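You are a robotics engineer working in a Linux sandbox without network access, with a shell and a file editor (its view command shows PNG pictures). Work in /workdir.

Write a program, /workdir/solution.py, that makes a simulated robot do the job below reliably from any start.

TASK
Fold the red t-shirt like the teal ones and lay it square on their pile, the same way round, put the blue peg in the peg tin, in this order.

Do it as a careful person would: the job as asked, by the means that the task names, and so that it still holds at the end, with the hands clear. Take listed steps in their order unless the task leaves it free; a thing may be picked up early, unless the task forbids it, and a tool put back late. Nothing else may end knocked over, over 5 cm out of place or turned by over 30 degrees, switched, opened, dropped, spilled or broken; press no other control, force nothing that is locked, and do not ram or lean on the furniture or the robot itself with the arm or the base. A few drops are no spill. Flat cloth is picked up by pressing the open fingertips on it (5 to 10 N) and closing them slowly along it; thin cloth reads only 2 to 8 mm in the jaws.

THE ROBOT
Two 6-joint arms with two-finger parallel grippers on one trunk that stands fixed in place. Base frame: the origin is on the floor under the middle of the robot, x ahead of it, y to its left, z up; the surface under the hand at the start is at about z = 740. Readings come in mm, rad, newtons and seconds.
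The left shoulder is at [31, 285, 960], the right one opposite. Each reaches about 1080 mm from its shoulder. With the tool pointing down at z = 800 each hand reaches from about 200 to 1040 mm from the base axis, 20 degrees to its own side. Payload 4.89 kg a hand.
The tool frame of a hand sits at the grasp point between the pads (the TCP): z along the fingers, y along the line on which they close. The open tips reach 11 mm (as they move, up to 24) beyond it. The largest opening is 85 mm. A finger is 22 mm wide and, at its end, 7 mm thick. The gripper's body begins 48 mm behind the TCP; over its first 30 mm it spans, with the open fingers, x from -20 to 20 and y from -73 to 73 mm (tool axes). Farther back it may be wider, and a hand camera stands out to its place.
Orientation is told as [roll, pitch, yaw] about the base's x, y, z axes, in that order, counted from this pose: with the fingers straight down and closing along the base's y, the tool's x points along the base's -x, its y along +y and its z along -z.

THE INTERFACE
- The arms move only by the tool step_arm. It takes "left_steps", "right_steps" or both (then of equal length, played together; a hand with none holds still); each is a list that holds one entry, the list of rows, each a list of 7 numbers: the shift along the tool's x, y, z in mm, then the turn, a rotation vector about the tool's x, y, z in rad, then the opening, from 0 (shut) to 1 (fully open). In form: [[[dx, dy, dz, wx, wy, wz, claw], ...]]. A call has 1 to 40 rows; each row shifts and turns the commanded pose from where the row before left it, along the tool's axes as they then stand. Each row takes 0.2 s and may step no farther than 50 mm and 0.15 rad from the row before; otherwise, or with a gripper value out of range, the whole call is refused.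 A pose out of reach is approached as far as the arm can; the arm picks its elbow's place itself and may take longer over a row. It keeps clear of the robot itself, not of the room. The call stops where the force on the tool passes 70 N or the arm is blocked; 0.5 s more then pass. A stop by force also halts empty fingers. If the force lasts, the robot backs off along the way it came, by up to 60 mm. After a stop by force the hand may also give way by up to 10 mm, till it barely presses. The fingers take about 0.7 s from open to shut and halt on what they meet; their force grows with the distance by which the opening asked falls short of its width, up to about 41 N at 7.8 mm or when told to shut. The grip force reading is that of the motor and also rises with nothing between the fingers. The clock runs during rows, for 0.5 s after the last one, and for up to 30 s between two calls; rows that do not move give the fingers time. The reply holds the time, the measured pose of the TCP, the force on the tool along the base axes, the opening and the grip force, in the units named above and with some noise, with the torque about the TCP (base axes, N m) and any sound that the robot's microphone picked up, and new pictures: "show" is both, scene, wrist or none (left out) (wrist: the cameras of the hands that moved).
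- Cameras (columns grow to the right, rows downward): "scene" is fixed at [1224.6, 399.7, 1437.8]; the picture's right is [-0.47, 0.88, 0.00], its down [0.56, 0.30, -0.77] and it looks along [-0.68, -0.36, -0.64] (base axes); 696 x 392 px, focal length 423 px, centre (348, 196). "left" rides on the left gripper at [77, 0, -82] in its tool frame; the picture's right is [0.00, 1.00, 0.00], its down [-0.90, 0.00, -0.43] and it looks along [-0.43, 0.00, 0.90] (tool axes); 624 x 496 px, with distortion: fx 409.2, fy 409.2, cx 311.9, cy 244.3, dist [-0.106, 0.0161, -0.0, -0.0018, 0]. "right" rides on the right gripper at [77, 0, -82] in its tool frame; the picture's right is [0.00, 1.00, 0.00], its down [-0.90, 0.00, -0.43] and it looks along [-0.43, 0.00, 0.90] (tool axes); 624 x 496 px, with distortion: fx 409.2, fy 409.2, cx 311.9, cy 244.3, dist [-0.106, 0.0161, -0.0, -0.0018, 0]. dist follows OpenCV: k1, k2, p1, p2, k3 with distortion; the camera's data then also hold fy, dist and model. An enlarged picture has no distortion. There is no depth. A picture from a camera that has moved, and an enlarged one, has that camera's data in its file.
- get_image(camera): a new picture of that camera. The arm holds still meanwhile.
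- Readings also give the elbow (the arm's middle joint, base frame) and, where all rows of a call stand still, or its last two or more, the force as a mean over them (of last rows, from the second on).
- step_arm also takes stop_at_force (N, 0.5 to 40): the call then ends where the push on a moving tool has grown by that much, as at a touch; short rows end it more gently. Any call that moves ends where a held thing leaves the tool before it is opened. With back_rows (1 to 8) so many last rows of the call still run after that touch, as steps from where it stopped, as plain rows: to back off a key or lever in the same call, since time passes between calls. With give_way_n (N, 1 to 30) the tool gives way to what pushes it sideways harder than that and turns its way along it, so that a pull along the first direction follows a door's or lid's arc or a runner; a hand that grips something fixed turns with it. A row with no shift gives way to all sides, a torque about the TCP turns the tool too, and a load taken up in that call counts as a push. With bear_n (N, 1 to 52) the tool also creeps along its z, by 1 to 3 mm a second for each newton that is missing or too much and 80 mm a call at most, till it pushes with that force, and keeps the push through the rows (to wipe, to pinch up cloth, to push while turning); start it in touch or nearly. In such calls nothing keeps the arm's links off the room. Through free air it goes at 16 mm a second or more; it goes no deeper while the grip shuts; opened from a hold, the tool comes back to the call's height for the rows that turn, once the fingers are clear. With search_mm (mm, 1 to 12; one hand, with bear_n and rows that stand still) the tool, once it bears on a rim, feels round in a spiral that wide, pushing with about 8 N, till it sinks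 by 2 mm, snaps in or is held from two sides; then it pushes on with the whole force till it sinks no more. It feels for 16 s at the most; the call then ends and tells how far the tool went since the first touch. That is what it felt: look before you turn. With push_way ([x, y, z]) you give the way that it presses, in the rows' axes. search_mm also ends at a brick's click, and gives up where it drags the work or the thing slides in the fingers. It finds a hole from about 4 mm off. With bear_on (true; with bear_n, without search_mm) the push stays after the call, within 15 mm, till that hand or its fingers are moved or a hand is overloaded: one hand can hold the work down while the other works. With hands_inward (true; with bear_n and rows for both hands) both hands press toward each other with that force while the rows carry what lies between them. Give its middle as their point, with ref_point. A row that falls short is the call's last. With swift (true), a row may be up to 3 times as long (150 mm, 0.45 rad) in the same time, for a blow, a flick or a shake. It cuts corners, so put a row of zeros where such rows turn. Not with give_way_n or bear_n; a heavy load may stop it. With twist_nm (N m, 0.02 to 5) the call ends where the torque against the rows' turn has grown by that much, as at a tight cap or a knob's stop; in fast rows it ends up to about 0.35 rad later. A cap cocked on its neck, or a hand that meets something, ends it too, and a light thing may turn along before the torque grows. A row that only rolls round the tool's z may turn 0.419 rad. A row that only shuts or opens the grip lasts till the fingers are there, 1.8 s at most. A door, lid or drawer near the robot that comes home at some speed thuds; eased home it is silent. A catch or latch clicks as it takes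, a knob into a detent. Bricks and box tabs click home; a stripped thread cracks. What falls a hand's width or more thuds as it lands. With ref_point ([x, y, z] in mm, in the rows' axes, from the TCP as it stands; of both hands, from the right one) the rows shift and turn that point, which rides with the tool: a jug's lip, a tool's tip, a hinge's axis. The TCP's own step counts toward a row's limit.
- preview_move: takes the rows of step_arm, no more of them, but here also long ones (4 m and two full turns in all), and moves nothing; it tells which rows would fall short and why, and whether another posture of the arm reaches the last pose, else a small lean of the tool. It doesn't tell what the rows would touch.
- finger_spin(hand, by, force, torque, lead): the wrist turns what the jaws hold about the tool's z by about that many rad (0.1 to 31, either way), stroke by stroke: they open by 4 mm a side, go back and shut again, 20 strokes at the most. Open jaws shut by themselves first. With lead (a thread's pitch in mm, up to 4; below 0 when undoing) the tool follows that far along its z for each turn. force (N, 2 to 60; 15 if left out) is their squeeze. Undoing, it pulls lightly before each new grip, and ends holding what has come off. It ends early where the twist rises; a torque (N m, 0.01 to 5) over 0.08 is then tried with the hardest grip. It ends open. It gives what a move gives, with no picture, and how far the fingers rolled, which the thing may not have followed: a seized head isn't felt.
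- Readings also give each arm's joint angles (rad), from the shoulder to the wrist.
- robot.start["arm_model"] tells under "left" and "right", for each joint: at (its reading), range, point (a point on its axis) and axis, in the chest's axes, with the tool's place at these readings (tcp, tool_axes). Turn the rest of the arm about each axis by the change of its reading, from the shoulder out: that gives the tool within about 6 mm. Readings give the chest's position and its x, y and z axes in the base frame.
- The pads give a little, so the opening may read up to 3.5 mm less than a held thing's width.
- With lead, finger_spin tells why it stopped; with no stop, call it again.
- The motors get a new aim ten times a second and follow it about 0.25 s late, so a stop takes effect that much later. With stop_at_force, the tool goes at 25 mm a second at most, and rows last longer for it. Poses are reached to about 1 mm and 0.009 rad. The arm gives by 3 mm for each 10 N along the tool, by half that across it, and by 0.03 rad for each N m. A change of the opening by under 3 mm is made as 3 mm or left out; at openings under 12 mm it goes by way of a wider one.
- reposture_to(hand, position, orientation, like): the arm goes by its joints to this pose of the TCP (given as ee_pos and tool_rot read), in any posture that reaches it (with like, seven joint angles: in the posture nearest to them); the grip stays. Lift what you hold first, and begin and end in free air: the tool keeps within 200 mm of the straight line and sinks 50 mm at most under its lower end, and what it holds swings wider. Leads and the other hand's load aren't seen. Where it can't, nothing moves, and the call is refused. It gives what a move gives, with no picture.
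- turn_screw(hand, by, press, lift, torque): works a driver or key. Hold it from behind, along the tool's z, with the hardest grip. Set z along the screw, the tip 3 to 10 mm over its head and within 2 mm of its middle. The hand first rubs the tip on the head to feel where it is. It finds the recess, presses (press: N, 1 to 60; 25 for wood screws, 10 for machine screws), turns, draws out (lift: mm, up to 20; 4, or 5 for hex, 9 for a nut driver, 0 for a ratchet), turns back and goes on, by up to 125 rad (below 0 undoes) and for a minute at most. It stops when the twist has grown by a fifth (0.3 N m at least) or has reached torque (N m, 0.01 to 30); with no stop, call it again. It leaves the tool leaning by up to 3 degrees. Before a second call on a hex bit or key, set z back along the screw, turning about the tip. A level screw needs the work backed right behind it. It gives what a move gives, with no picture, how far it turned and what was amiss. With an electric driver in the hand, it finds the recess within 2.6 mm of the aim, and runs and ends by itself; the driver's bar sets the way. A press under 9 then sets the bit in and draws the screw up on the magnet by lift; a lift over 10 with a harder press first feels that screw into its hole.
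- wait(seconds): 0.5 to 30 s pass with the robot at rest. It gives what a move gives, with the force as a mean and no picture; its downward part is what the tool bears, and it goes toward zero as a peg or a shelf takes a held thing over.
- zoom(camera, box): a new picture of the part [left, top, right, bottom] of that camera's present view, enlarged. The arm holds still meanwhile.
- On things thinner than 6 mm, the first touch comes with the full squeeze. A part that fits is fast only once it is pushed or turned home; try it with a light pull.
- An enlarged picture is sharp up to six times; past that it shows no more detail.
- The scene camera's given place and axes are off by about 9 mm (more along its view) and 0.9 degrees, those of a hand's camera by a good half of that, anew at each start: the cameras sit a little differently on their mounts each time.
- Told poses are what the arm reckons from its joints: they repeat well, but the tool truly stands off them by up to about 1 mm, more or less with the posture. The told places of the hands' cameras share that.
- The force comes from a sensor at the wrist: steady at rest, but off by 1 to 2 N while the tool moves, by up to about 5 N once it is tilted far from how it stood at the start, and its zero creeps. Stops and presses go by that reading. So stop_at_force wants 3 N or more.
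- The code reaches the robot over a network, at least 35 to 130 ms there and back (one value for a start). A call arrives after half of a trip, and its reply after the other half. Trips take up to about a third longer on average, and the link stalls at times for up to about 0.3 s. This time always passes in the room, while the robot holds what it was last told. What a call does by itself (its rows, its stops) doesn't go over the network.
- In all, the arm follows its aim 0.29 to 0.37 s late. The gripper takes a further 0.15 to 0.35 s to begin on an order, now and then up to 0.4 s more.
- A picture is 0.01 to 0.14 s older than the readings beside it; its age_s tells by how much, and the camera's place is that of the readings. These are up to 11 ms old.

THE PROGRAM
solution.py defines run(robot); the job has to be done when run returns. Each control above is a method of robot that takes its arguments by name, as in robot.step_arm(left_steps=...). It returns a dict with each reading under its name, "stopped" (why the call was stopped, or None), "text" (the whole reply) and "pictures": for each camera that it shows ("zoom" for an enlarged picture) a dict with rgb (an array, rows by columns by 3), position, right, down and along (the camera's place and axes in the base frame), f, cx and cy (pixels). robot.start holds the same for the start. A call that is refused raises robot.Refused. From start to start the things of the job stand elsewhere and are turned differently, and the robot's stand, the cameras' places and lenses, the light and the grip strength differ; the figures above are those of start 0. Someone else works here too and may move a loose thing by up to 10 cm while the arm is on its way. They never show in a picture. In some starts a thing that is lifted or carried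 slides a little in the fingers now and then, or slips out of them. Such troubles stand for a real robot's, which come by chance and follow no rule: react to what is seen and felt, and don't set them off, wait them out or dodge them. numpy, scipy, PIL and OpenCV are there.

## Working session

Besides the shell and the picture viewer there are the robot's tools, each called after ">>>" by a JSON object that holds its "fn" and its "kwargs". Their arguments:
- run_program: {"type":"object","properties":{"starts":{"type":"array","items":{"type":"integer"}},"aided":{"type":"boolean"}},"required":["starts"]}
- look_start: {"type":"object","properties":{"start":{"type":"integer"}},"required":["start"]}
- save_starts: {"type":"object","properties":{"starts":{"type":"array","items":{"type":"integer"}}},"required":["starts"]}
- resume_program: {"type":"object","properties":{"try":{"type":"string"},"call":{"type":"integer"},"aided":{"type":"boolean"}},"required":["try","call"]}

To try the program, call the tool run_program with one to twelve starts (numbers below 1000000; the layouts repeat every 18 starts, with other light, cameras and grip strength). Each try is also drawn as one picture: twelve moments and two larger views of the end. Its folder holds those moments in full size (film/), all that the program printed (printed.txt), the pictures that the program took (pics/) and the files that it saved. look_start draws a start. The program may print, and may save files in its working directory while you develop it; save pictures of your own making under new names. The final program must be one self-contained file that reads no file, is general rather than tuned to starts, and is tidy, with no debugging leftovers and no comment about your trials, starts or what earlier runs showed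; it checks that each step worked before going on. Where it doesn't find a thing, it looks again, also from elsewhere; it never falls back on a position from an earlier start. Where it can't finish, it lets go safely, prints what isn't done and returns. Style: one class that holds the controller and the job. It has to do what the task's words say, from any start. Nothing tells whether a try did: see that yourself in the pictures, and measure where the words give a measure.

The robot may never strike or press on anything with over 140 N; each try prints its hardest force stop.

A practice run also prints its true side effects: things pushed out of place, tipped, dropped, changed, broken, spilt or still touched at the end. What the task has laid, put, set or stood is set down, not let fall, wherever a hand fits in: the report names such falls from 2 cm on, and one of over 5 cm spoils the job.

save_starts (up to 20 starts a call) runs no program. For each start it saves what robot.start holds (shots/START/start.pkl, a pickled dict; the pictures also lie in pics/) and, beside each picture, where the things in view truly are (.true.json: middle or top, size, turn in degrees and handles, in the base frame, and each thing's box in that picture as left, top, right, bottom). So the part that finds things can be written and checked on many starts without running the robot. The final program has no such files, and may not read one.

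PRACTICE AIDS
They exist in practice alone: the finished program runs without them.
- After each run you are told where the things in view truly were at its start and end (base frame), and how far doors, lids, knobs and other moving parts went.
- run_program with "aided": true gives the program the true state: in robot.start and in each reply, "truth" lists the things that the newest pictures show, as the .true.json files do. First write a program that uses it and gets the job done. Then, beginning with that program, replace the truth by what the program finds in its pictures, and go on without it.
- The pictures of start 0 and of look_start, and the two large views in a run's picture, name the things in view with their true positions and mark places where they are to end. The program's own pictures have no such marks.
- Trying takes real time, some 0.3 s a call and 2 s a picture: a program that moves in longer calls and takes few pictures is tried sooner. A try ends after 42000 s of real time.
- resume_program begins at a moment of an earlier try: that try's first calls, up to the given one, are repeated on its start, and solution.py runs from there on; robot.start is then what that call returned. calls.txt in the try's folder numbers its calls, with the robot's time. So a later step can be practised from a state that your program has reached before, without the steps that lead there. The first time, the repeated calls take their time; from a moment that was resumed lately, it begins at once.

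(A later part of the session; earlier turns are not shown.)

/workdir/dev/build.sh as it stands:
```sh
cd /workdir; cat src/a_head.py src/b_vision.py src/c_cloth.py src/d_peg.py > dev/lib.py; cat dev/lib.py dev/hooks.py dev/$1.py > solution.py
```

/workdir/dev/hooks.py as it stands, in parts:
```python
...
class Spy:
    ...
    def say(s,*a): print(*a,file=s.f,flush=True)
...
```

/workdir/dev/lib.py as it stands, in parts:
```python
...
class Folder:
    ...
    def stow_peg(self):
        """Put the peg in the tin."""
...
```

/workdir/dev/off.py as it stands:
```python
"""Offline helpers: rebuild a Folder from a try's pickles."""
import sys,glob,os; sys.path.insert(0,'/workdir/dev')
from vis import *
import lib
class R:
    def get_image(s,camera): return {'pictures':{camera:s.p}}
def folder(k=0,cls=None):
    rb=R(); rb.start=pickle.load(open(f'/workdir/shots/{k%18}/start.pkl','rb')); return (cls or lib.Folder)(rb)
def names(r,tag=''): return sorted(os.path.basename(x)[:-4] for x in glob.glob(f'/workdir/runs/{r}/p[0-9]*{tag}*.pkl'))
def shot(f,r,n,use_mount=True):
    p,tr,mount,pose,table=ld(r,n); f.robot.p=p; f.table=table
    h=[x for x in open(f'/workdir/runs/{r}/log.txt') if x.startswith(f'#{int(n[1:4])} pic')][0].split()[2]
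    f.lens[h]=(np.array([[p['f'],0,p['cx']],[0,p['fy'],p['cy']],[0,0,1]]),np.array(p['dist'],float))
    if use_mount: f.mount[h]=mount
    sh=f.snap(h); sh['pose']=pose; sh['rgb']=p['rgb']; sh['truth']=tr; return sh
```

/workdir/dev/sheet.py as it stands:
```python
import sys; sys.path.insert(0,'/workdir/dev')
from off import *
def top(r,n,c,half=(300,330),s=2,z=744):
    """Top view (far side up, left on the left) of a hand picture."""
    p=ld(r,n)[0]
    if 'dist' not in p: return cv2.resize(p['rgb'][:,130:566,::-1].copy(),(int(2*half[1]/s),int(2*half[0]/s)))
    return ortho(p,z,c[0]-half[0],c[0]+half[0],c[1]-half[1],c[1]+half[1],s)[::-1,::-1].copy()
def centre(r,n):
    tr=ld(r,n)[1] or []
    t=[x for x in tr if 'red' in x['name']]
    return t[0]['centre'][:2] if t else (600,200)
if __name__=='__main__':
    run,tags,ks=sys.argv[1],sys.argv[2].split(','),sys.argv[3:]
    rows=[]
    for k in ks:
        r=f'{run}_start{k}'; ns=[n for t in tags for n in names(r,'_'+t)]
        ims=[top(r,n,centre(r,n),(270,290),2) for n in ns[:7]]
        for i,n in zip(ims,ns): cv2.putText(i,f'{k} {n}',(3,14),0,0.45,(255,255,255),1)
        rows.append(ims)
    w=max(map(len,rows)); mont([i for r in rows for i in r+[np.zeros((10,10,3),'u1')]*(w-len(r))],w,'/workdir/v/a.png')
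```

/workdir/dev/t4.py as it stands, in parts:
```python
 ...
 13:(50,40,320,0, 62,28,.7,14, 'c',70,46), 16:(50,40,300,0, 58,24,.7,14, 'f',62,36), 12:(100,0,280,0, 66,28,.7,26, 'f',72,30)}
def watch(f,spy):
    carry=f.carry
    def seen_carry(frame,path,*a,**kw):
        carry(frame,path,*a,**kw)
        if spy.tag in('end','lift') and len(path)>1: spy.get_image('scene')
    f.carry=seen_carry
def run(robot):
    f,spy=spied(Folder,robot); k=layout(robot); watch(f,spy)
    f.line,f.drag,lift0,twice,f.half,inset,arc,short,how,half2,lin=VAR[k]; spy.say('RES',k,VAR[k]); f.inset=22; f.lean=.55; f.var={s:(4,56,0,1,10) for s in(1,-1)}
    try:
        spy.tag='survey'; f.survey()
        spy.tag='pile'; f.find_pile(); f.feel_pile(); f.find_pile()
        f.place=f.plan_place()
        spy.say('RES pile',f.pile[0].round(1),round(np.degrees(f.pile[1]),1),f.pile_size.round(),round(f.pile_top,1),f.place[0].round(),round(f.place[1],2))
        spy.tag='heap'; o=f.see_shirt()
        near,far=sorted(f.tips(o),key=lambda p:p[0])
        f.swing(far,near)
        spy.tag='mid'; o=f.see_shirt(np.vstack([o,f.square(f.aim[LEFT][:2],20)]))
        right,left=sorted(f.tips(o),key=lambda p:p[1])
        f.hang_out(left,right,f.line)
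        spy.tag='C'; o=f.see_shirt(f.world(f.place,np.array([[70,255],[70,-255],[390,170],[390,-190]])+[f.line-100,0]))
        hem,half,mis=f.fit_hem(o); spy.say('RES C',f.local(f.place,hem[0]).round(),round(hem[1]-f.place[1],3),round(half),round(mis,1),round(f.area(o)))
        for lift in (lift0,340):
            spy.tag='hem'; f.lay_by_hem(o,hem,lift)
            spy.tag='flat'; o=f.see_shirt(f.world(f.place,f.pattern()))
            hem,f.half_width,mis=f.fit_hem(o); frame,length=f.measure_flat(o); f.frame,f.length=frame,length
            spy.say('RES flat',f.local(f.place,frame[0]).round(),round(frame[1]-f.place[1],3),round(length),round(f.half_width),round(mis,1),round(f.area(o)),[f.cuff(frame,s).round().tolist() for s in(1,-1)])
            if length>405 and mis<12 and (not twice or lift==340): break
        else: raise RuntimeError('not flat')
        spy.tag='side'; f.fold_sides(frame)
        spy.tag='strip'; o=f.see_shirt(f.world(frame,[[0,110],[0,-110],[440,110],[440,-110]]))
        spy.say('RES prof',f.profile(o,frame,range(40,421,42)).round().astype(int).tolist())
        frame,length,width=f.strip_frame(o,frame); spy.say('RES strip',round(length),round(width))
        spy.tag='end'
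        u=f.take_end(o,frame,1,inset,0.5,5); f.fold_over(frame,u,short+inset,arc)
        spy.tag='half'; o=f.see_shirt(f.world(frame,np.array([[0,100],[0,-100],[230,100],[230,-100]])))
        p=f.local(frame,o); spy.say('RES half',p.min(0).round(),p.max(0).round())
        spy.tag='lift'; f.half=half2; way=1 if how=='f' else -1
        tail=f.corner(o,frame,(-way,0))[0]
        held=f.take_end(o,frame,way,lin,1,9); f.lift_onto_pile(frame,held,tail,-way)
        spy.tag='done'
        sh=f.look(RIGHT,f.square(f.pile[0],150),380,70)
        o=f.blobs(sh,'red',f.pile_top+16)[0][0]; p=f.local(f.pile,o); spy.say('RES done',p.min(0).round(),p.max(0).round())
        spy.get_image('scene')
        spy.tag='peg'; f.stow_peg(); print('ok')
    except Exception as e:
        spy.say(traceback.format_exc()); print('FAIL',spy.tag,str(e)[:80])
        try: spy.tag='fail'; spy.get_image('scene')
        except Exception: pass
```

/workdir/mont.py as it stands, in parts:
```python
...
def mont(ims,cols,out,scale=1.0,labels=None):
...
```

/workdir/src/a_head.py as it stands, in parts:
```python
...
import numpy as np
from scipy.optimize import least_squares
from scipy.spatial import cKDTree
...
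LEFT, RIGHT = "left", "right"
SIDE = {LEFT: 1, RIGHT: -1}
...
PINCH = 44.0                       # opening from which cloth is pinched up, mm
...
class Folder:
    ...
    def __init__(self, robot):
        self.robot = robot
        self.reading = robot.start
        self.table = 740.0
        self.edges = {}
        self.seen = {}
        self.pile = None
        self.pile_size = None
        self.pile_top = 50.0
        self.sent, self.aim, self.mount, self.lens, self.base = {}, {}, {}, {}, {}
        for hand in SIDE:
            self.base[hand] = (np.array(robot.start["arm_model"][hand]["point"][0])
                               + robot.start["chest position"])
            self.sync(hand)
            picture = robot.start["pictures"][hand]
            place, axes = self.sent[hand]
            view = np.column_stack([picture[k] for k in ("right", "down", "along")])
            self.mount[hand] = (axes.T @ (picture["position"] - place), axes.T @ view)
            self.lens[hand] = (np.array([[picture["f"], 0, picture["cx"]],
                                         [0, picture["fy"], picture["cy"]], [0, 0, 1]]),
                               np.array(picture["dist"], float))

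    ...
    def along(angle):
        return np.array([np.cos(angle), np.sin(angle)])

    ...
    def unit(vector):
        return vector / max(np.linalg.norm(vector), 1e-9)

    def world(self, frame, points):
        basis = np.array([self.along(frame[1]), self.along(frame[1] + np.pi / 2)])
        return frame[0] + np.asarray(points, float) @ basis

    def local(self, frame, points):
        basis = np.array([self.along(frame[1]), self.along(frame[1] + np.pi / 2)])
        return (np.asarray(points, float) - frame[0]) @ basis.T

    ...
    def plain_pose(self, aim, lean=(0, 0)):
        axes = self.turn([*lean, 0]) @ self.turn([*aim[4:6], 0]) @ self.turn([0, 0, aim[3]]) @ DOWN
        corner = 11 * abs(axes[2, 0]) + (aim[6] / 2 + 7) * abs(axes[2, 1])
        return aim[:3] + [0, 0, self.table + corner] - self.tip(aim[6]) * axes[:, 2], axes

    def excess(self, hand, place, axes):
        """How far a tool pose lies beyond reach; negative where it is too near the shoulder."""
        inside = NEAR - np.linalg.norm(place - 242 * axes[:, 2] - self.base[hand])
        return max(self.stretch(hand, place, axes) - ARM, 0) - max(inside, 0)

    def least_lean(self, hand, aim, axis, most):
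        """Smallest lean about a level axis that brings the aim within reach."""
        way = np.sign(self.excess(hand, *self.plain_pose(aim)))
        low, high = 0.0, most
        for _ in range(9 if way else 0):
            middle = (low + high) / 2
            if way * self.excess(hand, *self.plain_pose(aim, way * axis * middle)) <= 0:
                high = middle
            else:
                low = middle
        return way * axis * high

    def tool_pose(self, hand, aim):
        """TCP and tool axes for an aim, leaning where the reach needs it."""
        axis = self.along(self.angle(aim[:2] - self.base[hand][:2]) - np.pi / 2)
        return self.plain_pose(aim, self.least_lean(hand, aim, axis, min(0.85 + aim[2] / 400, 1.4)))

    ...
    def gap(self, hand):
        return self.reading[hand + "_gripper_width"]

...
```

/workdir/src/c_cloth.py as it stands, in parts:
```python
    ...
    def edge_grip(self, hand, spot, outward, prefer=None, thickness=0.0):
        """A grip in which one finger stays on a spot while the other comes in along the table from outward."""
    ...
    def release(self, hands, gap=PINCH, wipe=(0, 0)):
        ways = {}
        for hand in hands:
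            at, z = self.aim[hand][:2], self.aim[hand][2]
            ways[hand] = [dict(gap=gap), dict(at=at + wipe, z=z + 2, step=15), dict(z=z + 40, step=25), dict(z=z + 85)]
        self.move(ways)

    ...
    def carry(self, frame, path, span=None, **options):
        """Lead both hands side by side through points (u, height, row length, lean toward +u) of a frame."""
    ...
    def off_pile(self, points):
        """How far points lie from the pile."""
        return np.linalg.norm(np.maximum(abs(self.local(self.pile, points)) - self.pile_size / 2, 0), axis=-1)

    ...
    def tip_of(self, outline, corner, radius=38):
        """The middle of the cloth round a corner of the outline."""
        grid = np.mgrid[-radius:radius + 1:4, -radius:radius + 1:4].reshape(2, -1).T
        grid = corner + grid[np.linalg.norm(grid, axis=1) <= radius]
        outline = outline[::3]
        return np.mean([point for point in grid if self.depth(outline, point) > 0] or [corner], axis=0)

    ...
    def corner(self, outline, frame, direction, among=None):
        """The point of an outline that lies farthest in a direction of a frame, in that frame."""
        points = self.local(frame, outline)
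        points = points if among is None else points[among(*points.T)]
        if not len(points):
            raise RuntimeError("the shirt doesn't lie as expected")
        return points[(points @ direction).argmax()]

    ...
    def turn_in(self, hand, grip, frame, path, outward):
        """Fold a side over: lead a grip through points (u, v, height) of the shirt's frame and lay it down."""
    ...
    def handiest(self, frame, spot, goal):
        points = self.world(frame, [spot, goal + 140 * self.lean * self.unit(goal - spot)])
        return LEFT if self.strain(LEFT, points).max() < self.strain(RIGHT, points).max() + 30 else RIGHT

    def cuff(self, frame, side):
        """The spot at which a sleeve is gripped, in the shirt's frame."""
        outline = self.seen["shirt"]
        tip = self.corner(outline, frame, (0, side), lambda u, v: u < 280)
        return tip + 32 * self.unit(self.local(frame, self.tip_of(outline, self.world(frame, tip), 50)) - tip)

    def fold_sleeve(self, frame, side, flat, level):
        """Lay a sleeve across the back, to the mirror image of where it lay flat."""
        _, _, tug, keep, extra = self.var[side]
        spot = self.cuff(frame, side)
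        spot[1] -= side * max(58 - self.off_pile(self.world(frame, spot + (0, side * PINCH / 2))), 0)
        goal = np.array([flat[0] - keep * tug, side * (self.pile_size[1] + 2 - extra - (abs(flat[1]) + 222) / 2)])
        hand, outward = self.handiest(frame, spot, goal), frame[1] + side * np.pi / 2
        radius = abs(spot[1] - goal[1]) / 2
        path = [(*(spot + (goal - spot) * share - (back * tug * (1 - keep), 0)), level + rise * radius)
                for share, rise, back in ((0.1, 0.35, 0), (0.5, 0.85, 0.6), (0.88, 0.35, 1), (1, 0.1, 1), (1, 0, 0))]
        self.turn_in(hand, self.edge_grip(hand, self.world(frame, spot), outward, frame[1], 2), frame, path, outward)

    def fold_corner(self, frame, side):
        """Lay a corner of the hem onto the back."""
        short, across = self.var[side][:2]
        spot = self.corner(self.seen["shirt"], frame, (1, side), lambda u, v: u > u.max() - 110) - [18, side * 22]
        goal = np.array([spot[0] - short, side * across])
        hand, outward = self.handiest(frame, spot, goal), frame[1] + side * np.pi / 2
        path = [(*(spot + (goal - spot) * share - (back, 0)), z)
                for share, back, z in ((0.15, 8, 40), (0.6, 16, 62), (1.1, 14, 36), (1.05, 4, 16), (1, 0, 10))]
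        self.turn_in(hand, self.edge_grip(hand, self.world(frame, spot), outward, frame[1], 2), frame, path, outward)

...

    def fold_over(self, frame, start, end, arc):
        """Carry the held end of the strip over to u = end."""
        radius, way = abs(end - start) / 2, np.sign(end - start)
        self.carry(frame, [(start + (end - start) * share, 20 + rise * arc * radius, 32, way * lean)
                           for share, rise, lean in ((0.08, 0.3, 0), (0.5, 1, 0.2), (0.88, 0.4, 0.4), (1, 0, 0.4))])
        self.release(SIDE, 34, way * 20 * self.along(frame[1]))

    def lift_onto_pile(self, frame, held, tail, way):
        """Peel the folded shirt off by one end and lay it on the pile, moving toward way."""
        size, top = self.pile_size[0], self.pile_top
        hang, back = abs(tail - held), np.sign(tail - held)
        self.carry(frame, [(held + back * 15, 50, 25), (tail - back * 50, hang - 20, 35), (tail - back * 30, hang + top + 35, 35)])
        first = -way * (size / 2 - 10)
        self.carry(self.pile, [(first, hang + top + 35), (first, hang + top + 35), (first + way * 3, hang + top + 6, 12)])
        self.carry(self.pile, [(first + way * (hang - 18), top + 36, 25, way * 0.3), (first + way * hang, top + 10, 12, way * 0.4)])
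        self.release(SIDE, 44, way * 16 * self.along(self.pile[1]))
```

View /workdir/v/a.png

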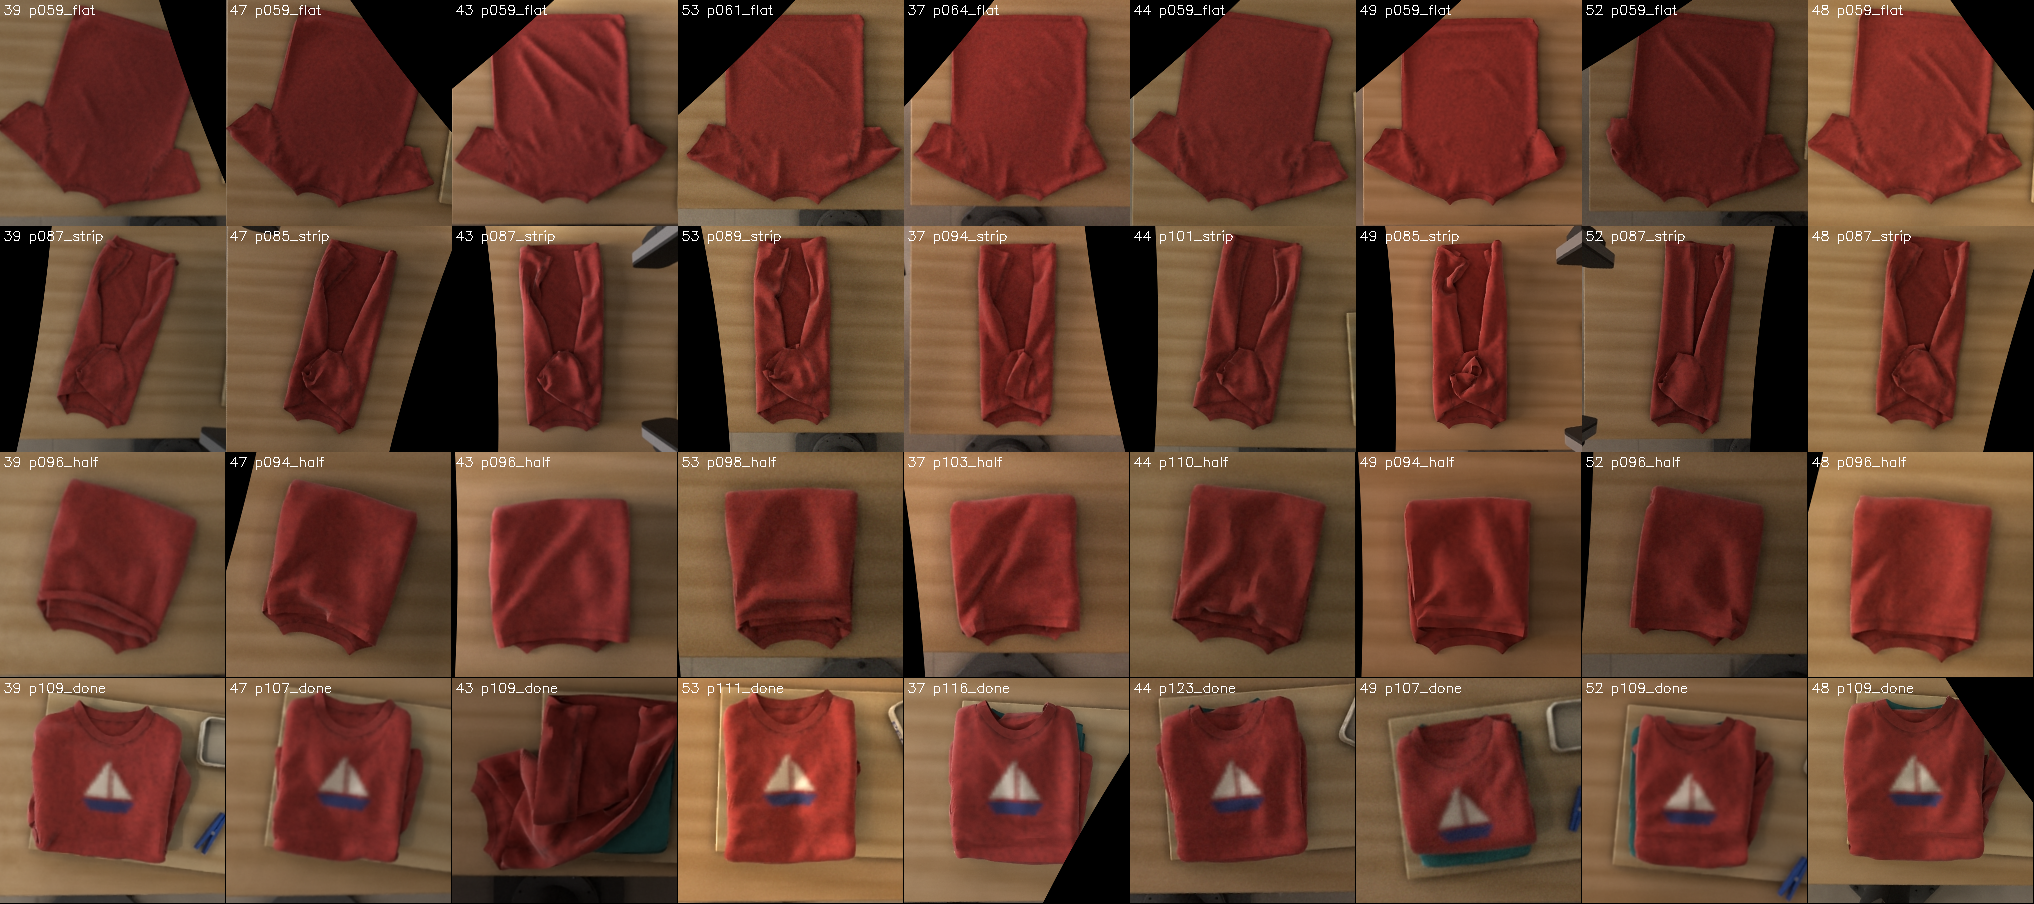

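```bash
cd /workdir; python3 - <<'E'
import sys; sys.path.insert(0,'/workdir/dev')
from sheet import *
def crop(r,n,h=62):
    p,tr=ld(r,n)[:2]; t=[x for x in tr if 'red' in x['name']][0]
    d=np.array(t['centre'])-p['position']; z=d@p['along']; c=int(p['cx']+p['f']*d@p['right']/z),int(p['cy']+p['f']*d@p['down']/z)
    im=cv2.copyMakeBorder(p['rgb'][:,:,::-1],99,99,99,99,0)[c[1]+99-h:c[1]+99+h,c[0]+99-h:c[0]+99+h]
    im=cv2.resize(im,(330,330),interpolation=cv2.INTER_CUBIC); cv2.putText(im,f"{r[-2:]} {n} top {t['top_z']:.0f}",(3,14),0,0.45,(255,255,255),1); return im
ims=[]
for k in (39,53,49,43):
    r=f'012_start{k}'; ns=names(r,'_lift')+names(r,'_done')[-1:]
    ims+=[crop(r,n,75 if 'lift' in n else 60) for n in ns][:4]
    n=names(r,'_done')[0]; ims.append(top(r,n,centre(r,n),(150,150),300/330,810))
    for l in open(f'runs/{r}/log.txt'):
        if l.startswith(f"#{int(ns[0][1:4])-2} ") or l.startswith(f"#{int(ns[0][1:4])-1} "): print(k,l[:150].strip())
mont(ims,5,'/workdir/v/a.png')
for k in (39,47,53,37,44,49,52,48):
    r=f'012_start{k}'; print(k,[[x for x in ld(r,names(r,t)[0])[1] if 'red' in x['name']][0]['top_z']-b for t,b in (('_strip',740),('_half',740),('_done',792))])
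E
```

```text
39 #99 t=165.2 real 2775 n=4 l [686, 380, 776] F [1.2, -1.1, 2.0] w 4.3; r [651, 272, 776] F [0.1, -0.6, 2.6] w 4.3;
39 #100 t=168.3 real 2901 n=12 l [513, 434, 1057] F [-0.1, 0.1, -0.5] w 4.1; r [479, 328, 1057] F [-0.4, -0.3, -0.5] w 4.3;
53 #101 t=156.4 real 2734 n=4 l [636, 290, 776] F [0.9, 1.4, 1.2] w 7.6; r [638, 179, 776] F [0.3, 0.4, 3.5] w 7.6;
53 #102 t=159.6 real 2869 n=12 l [465, 289, 1048] F [-0.1, 0.6, -0.8] w 7.6; r [465, 178, 1047] F [-0.6, 0.6, -0.3] w 7.3;
49 #97 t=158.0 real 2794 n=4 l [376, 273, 775] F [-0.6, -0.5, 0.7] w 2.8; r [374, 131, 775] F [0.3, 0.4, 0.8] w 4.3;
49 #98 t=160.9 real 2920 n=11 l [529, 274, 1029] F [-0.4, 0.1, -0.3] w 2.8; r [527, 131, 1028] F [-0.3, 0.4, -0.9] w 4.3;
43 #99 t=165.4 real 2835 n=4 l [368, 253, 776] F [-0.3, 0.1, 1.9] w 4.8; r [369, 135, 775] F [-2.0, 0.3, 2.5] w 4.4;
43 #100 t=168.3 real 2961 n=11 l [518, 257, 1028] F [0.4, -0.8, -0.1] w 4.8; r [520, 138, 1027] F [-0.8, 0.2, -0.3] w 4.4;
39 [35.0, 45.0, 46.0]
47 [35.0, 41.0, 42.0]
53 [35.0, 37.0, 40.0]
37 [34.0, 47.0, 38.0]
44 [28.0, 37.0, 37.0]
49 [36.0, 42.0, 47.0]
52 [33.0, 44.0, 37.0]
48 [34.0, 44.0, 37.0]
```

View /workdir/v/a.png

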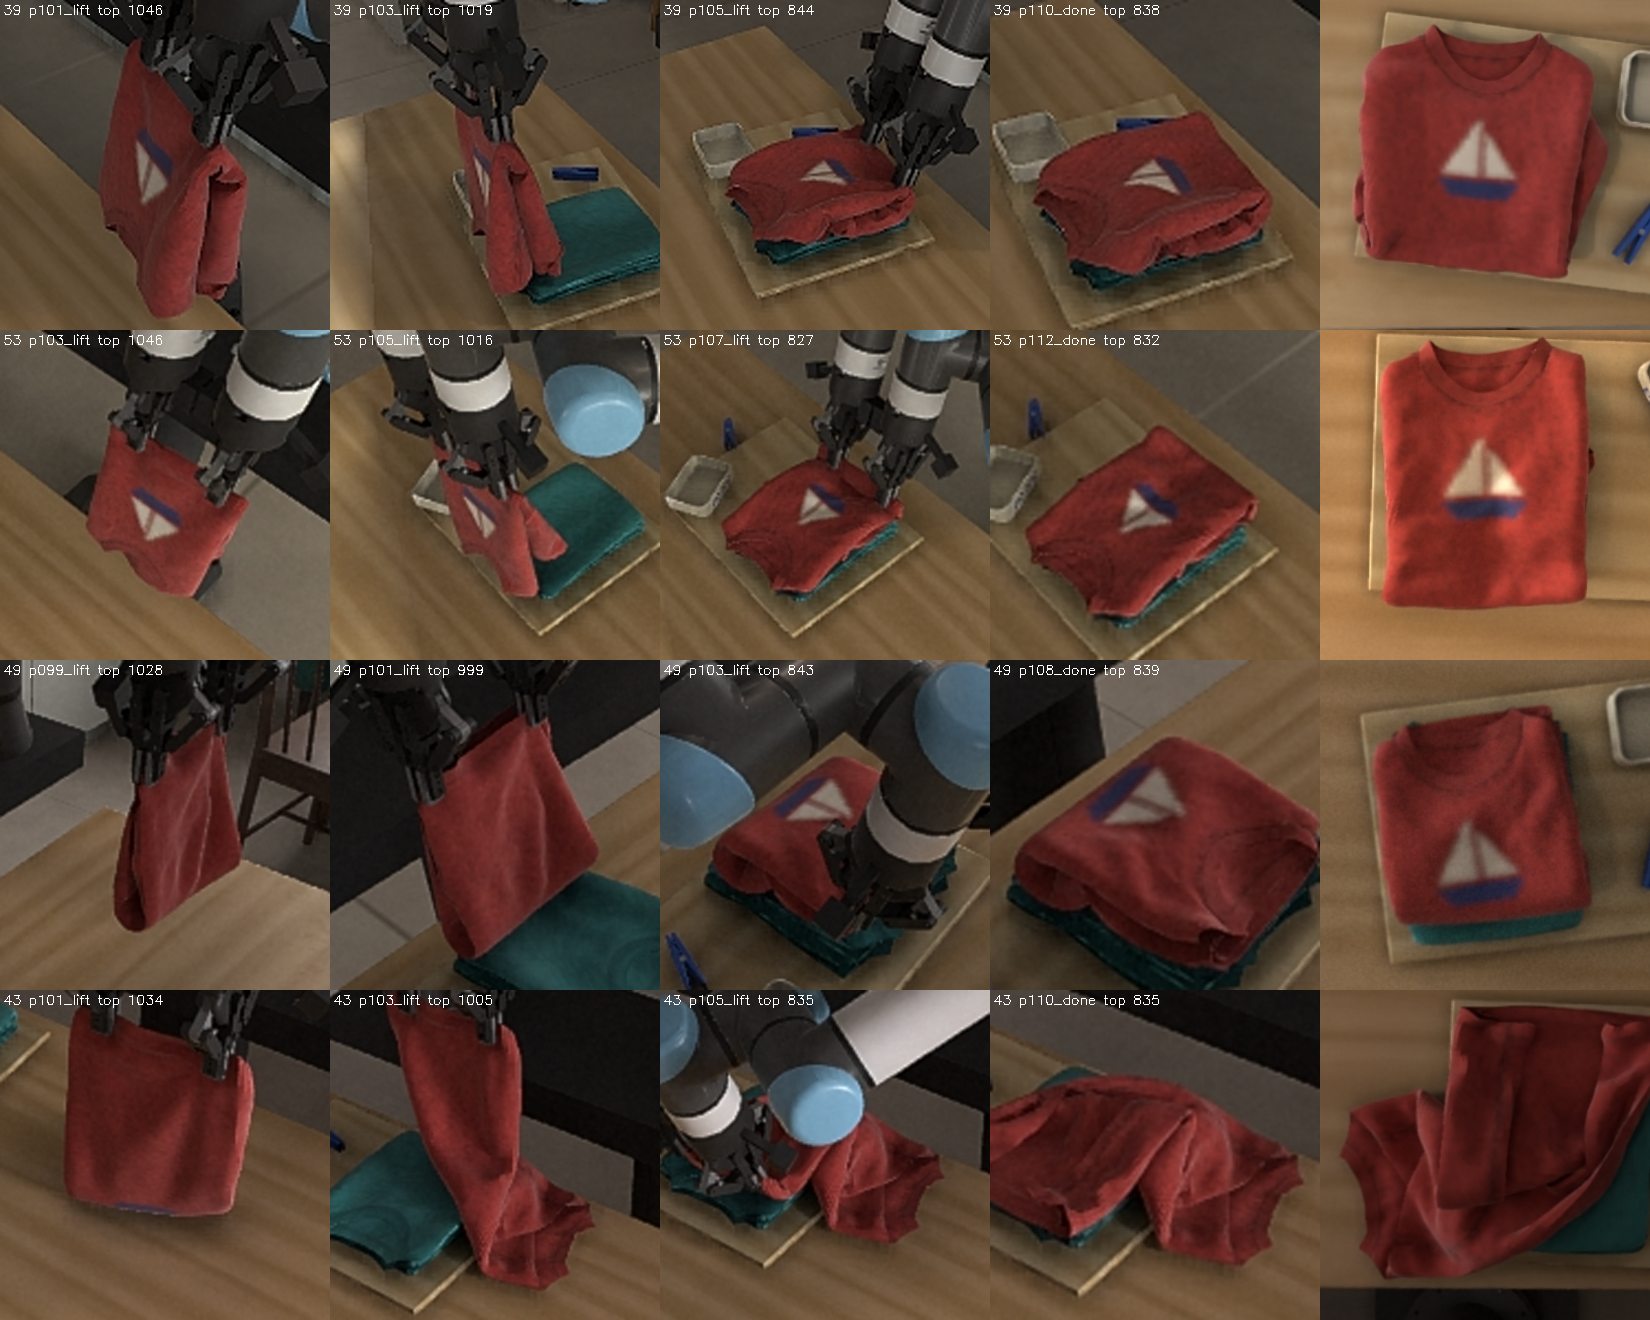

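```bash
cd /workdir; python3 - <<'E'
import sys,re; sys.path.insert(0,'/workdir/dev')
from sheet import *
for k in (19,24):
    r=f'011_start{k}'; print('pat',k,[[x for x in ld(r,n)[1] if 'red' in x['name']][0]['top_z'] for n in names(r,'_done')])
for k in (39,47,53,37,44,52,48):
    r=f'012_start{k}'; L=open(f'runs/{r}/log.txt').read().split('\n'); out=[]
    for t in ('_end','_lift'):
        n=int(names(r,t)[0][1:4]); l=[x for x in L if x.startswith(f'#{n-1} ')][0]; out.append(re.findall(r' w ([\d.]+)',l))
    print(k,out)
ims=[]
for k in (47,53,37,44,52,48):
    r=f'012_start{k}'; n=names(r,'_strip')[0]; ims.append(top(r,n,centre(r,n),(245,150),300/320,750))
mont(ims,6,'/workdir/v/a.png')
E
```

```text
pat 19 [836.0, 836.0, 834.0, 834.0]
pat 24 [834.0, 834.0, 830.0, 830.0]
39 [['2.4', '1.9'], ['4.1', '4.3']]
47 [['3.1', '2.7'], ['6.2', '6.6']]
53 [['2.3', '2.0'], ['7.6', '7.3']]
37 [['3.7', '3.3'], ['4.4', '6.3']]
44 [['2.5', '2.5'], ['4.5', '6.0']]
52 [['3.2', '1.9'], ['6.8', '5.9']]
48 [['3.1', '2.5'], ['4.7', '6.5']]
```

View /workdir/v/a.png

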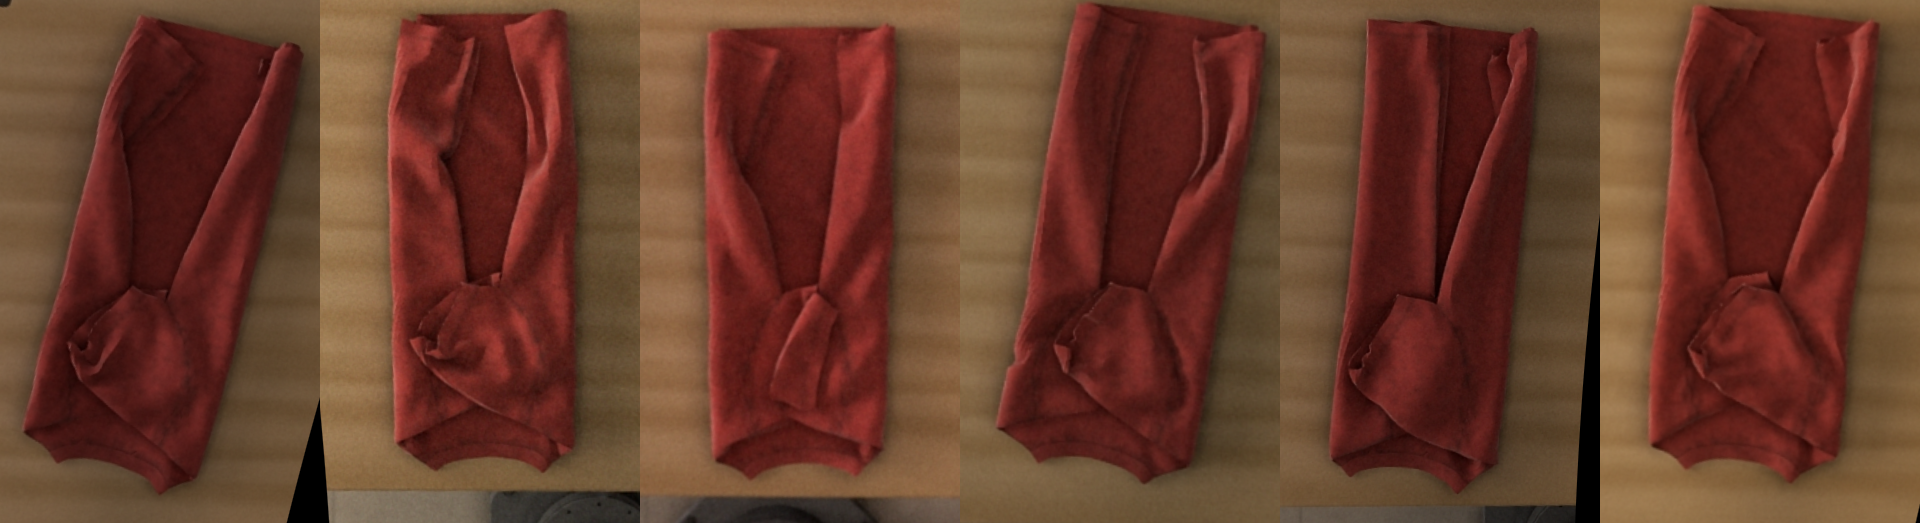

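```bash
cd /workdir; python3 - <<'E'
p='src/c_cloth.py'; s=open(p).read()
old=s[s.index('    def cuff'):s.index('    def fold_corner')]
new='''    def cuff(self, frame, side):
        """The spot at which a sleeve is gripped, in the shirt's frame."""
        outline = self.seen["shirt"]
        tip = self.corner(outline, frame, (0, side), lambda u, v: u < 280)
        if self.var[side][2]:
            station = min(tip[0] + self.var[side][2], 150)
            return self.corner(outline, frame, (0, side), lambda u, v: abs(u - station) < 4) - (0, side * 26)
        return tip + 32 * self.unit(self.local(frame, self.tip_of(outline, self.world(frame, tip), 50)) - tip)

    def fold_sleeve(self, frame, side, flat, level):
        """Lay a sleeve across the back, to the mirror image of where it lay flat."""
        _, _, down, tug, extra = self.var[side]
        spot = self.cuff(frame, side)
        spot[1] -= side * max(58 - self.off_pile(self.world(frame, spot + (0, side * PINCH / 2))), 0)
        goal = np.array([flat[0] - tug, side * (self.pile_size[1] + 2 - extra - (2 * abs(flat[1]) + 220 - 0.5 * down) / 3)])
        hand, outward = self.handiest(frame, spot, goal), frame[1] + side * np.pi / 2
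        radius = abs(spot[1] - goal[1]) / 2
        path = [(*(spot + (goal - spot) * share), level + rise * radius)
                for share, rise in ((0.1, 0.35), (0.5, 0.85), (0.88, 0.35), (1, 0.1), (1, 0))]
        self.turn_in(hand, self.edge_grip(hand, self.world(frame, spot), outward, frame[1], 2), frame, path, outward)

'''
s=s.replace(old,new)
old=s[s.index('    def fold_over'):]
new='''    def fold_over(self, frame, start, end, arc):
        """Carry the held hem over to u = end."""
        radius = (start - end) / 2
        self.carry(frame, [(start + (end - start) * share, 18 + rise * arc * radius, 32)
                           for share, rise in ((0.08, 0.3), (0.5, 1), (0.88, 0.4), (1, 0))])
        self.release(SIDE, 34, -28 * self.along(frame[1]))

    def lift_onto_pile(self, frame, held, tail, inset):
        """Peel the folded shirt off by its fold and draw it onto the pile from the far side."""
        hang, top = held - tail, self.pile_top
        lean, drag, dip = self.lay
        clear = hang + top + 45
        self.carry(frame, [(held - 15, 50, 25), (tail + 50, hang - 20, 35), (tail + 30, clear, 35)])
        start, end = self.pile_size[0] / 2 + drag, inset - 9 - (hang + inset) / 2
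        self.carry(self.pile, [(start, clear, 45, -lean), (start, clear, 45, -lean), (start, hang + top - dip, 20, -lean)])
        self.carry(self.pile, [(end + 25, top + 42, 22, -0.45), (end, top + 10, 12, -0.45)])
        self.release(SIDE, 44, -16 * self.along(self.pile[1]))

'''
s=s.replace(old,new)
open(p,'w').write(s)
s=open('dev/t4.py').read()
a=s.index("def watch")
head='''# side (short, across, down, tug, extra) L, R | hem inset, short | half, inset | lean, drag, dip
A,B,C,D,E,F=(4,46,0,0,14),(4,46,40,0,14),(-8,40,0,0,14),(-8,40,40,0,14),(4,46,40,12,10),(-8,36,25,10,10)
VAR={2:(A,B,28,-14,55,36,(.5,10,10)), 3:(C,D,28,-5,62,42,(.5,40,25)), 11:(E,F,28,5,55,42,(0,50,25)),
 7:(B,A,34,-5,55,36,(.8,20,20)), 15:(D,C,34,5,62,36,(.5,40,25)), 17:(F,E,34,-14,50,42,(.5,40,25)),
 1:(B,D,28,-5,55,42,(.5,10,10)), 6:(D,B,28,5,50,36,(.8,20,20)), 8:(E,D,22,-14,62,42,(0,50,25)),
 13:(F,F,22,-5,50,36,(.5,40,25)), 16:(B,B,22,-5,55,48,(.5,25,15)), 5:(D,D,28,-5,55,36,(.5,60,35))}
'''
s=head+s[a:]
a=s.index("    f.line,f.drag"); b=s.index("    try:\n        spy.tag='survey'")
s=s[:a]+"    l,r,inset,short,half2,lin,f.lay=VAR[k]; f.var={1:l,-1:r}; spy.say('RES',k,VAR[k]); f.inset=22; f.lean=.55; f.line,f.drag,lift0,twice,f.half,arc=85,20,300,0,62,.7\n"+s[b:]
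s=s.replace("(lift0,340)","(lift0,301)").replace("f.half=half2; way=1 if how=='f' else -1","f.half=half2; way=1").replace("f.lift_onto_pile(frame,held,tail,-way)","spy.say('RES gaps',f.gap(LEFT),f.gap(RIGHT)); f.lift_onto_pile(frame,held,tail,lin)")
s=s.replace("spy.tag='peg'; f.stow_peg(); print('ok')","print('ok')")
s=s.replace("if spy.tag in('end','lift')","if spy.tag in('lift',)")
open('dev/t5.py','w').write(s)
E
sh dev/build.sh t5; python3 dev/fake.py 2 3 11 7 15 17 1 6 8 13 16 5 | grep -v ^ok
```

```text
2 t 124 place [  35 -240] -0.15 {('end', 'r'): [799.99, 0.62, 1.6, 526.32]}
3 t 125 place [  45 -220] -0.3 {}
11 t 127 place [  95 -215] -0.25 {('mid', 'l'): [799.99, 0.68, 2.18, 603.97], ('end', 'r'): [799.92, 0.68, 1.69, 519.01]}
7 t 124 place [  55 -255] 0.0 {('lift', 'l'): [564.43, 0.8, 1.52, 412.47], ('lift', 'r'): [691.97, 0.8, 1.6, 297.03]}
15 t 124 place [  35 -245] -0.15 {}
17 t 125 place [  25 -290] 0.0 {('end', 'r'): [799.96, 0.62, 1.82, 513.53]}
FAIL lift no smooth way to the pose
1 t 121 place [  25 -255] 0.0 {('heap', 'l'): [799.98, 0.69, 1.67, 778.49]}
 / 2)), z=z, step=step,
    ~~~~~~~~~^^^^^^^^^^^^^^^^^^^^^^^^^^^^^^^^^^^^^^^^^^^^^^^^^^^^^^^^^^^^^^^^^^^^^^^^^^^^^^^^^^^^
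                           yaw=self.aim[hand][3] + turn, tilt=lean * self.along(frame[1] + np.pi / 2))
                           ^^^^^^^^^^^^^^^^^^^^^^^^^^^^^^^^^^^^^^^^^^^^^^^^^^^^^^^^^^^^^^^^^^^^^^^^^^^
                      for u, z, step, lean in path] for hand, side in SIDE.items()}, **options)
                      ^^^^^^^^^^^^^^^^^^^^^^^^^^^^^^^^^^^^^^^^^^^^^^^^^^^^^^^^^^^^^^^^^^^^^^^^^
  File "/workdir/solution.py", line 220, in move
    for hand, part in self.leg(aims, ends, poses, size, 0.42 if swift else 0.14).items():
                      ~~~~~~~~^^^^^^^^^^^^^^^^^^^^^^^^^^^^^^^^^^^^^^^^^^^^^^^^^^
  File "/workdir/solution.py", line 203, in leg
    raise RuntimeError("no smooth way to the pose")
RuntimeError: no smooth way to the pose

#72 pic scene fail

6 t 123 place [  75 -230] -0.25 {('lift', 'l'): [475.79, 0.8, 2.39, 404.69], ('lift', 'r'): [799.72, 0.8, 1.6, 451.53]}
8 t 124 place [  55 -235] -0.15 {}
13 t 124 place [  55 -260] 0.0 {}
16 t 126 place [  25 -225] -0.15 {('mid', 'r'): [800.0, 0.62, 1.6, 519.98], ('end', 'r'): [799.97, 0.63, 1.6, 526.27]}
5 t 125 place [  35 -290] -0.05 {}
```

```bash
cd /workdir; python3 - <<'E'
p='src/a_head.py'; s=open(p).read()
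a=s.index("        low, high = 0.0, most"); b=s.index("    def tool_pose")
s=s[:a]+'''        if not way:
            return axis * 0.0

        def cost(lean):
            return abs(self.excess(hand, *self.plain_pose(aim, way * axis * lean))) + 20 * lean

        return way * axis * minimize_scalar(cost, bounds=(0, most), method="bounded", options={"xatol": 0.003}).x

'''+s[b:]
s=s.replace("import least_squares","import least_squares, minimize_scalar")
open(p,'w').write(s)
E
sh dev/build.sh t5; time python3 dev/fake.py 1 7 16 11 | grep -v ^ok
```

```text
1 t 145 place [  25 -255] 0.0 {('heap', 'l'): [800.0, 0.69, 1.67, 778.49], ('lift', 'l'): [812.91, 1.22, 1.18, 633.56]}
7 t 124 place [  55 -255] 0.0 {('lift', 'l'): [564.43, 0.8, 1.52, 412.47], ('lift', 'r'): [691.97, 0.8, 1.6, 296.99]}
16 t 126 place [  25 -225] -0.15 {('mid', 'r'): [799.99, 0.62, 1.6, 519.98], ('end', 'r'): [800.02, 0.63, 1.6, 526.27]}
11 t 127 place [  95 -215] -0.25 {('mid', 'l'): [799.96, 0.68, 2.18, 603.97], ('end', 'r'): [800.0, 0.68, 1.69, 519.01]}
real	0m11.261s
user	0m9.396s
sys	0m0.369s
```

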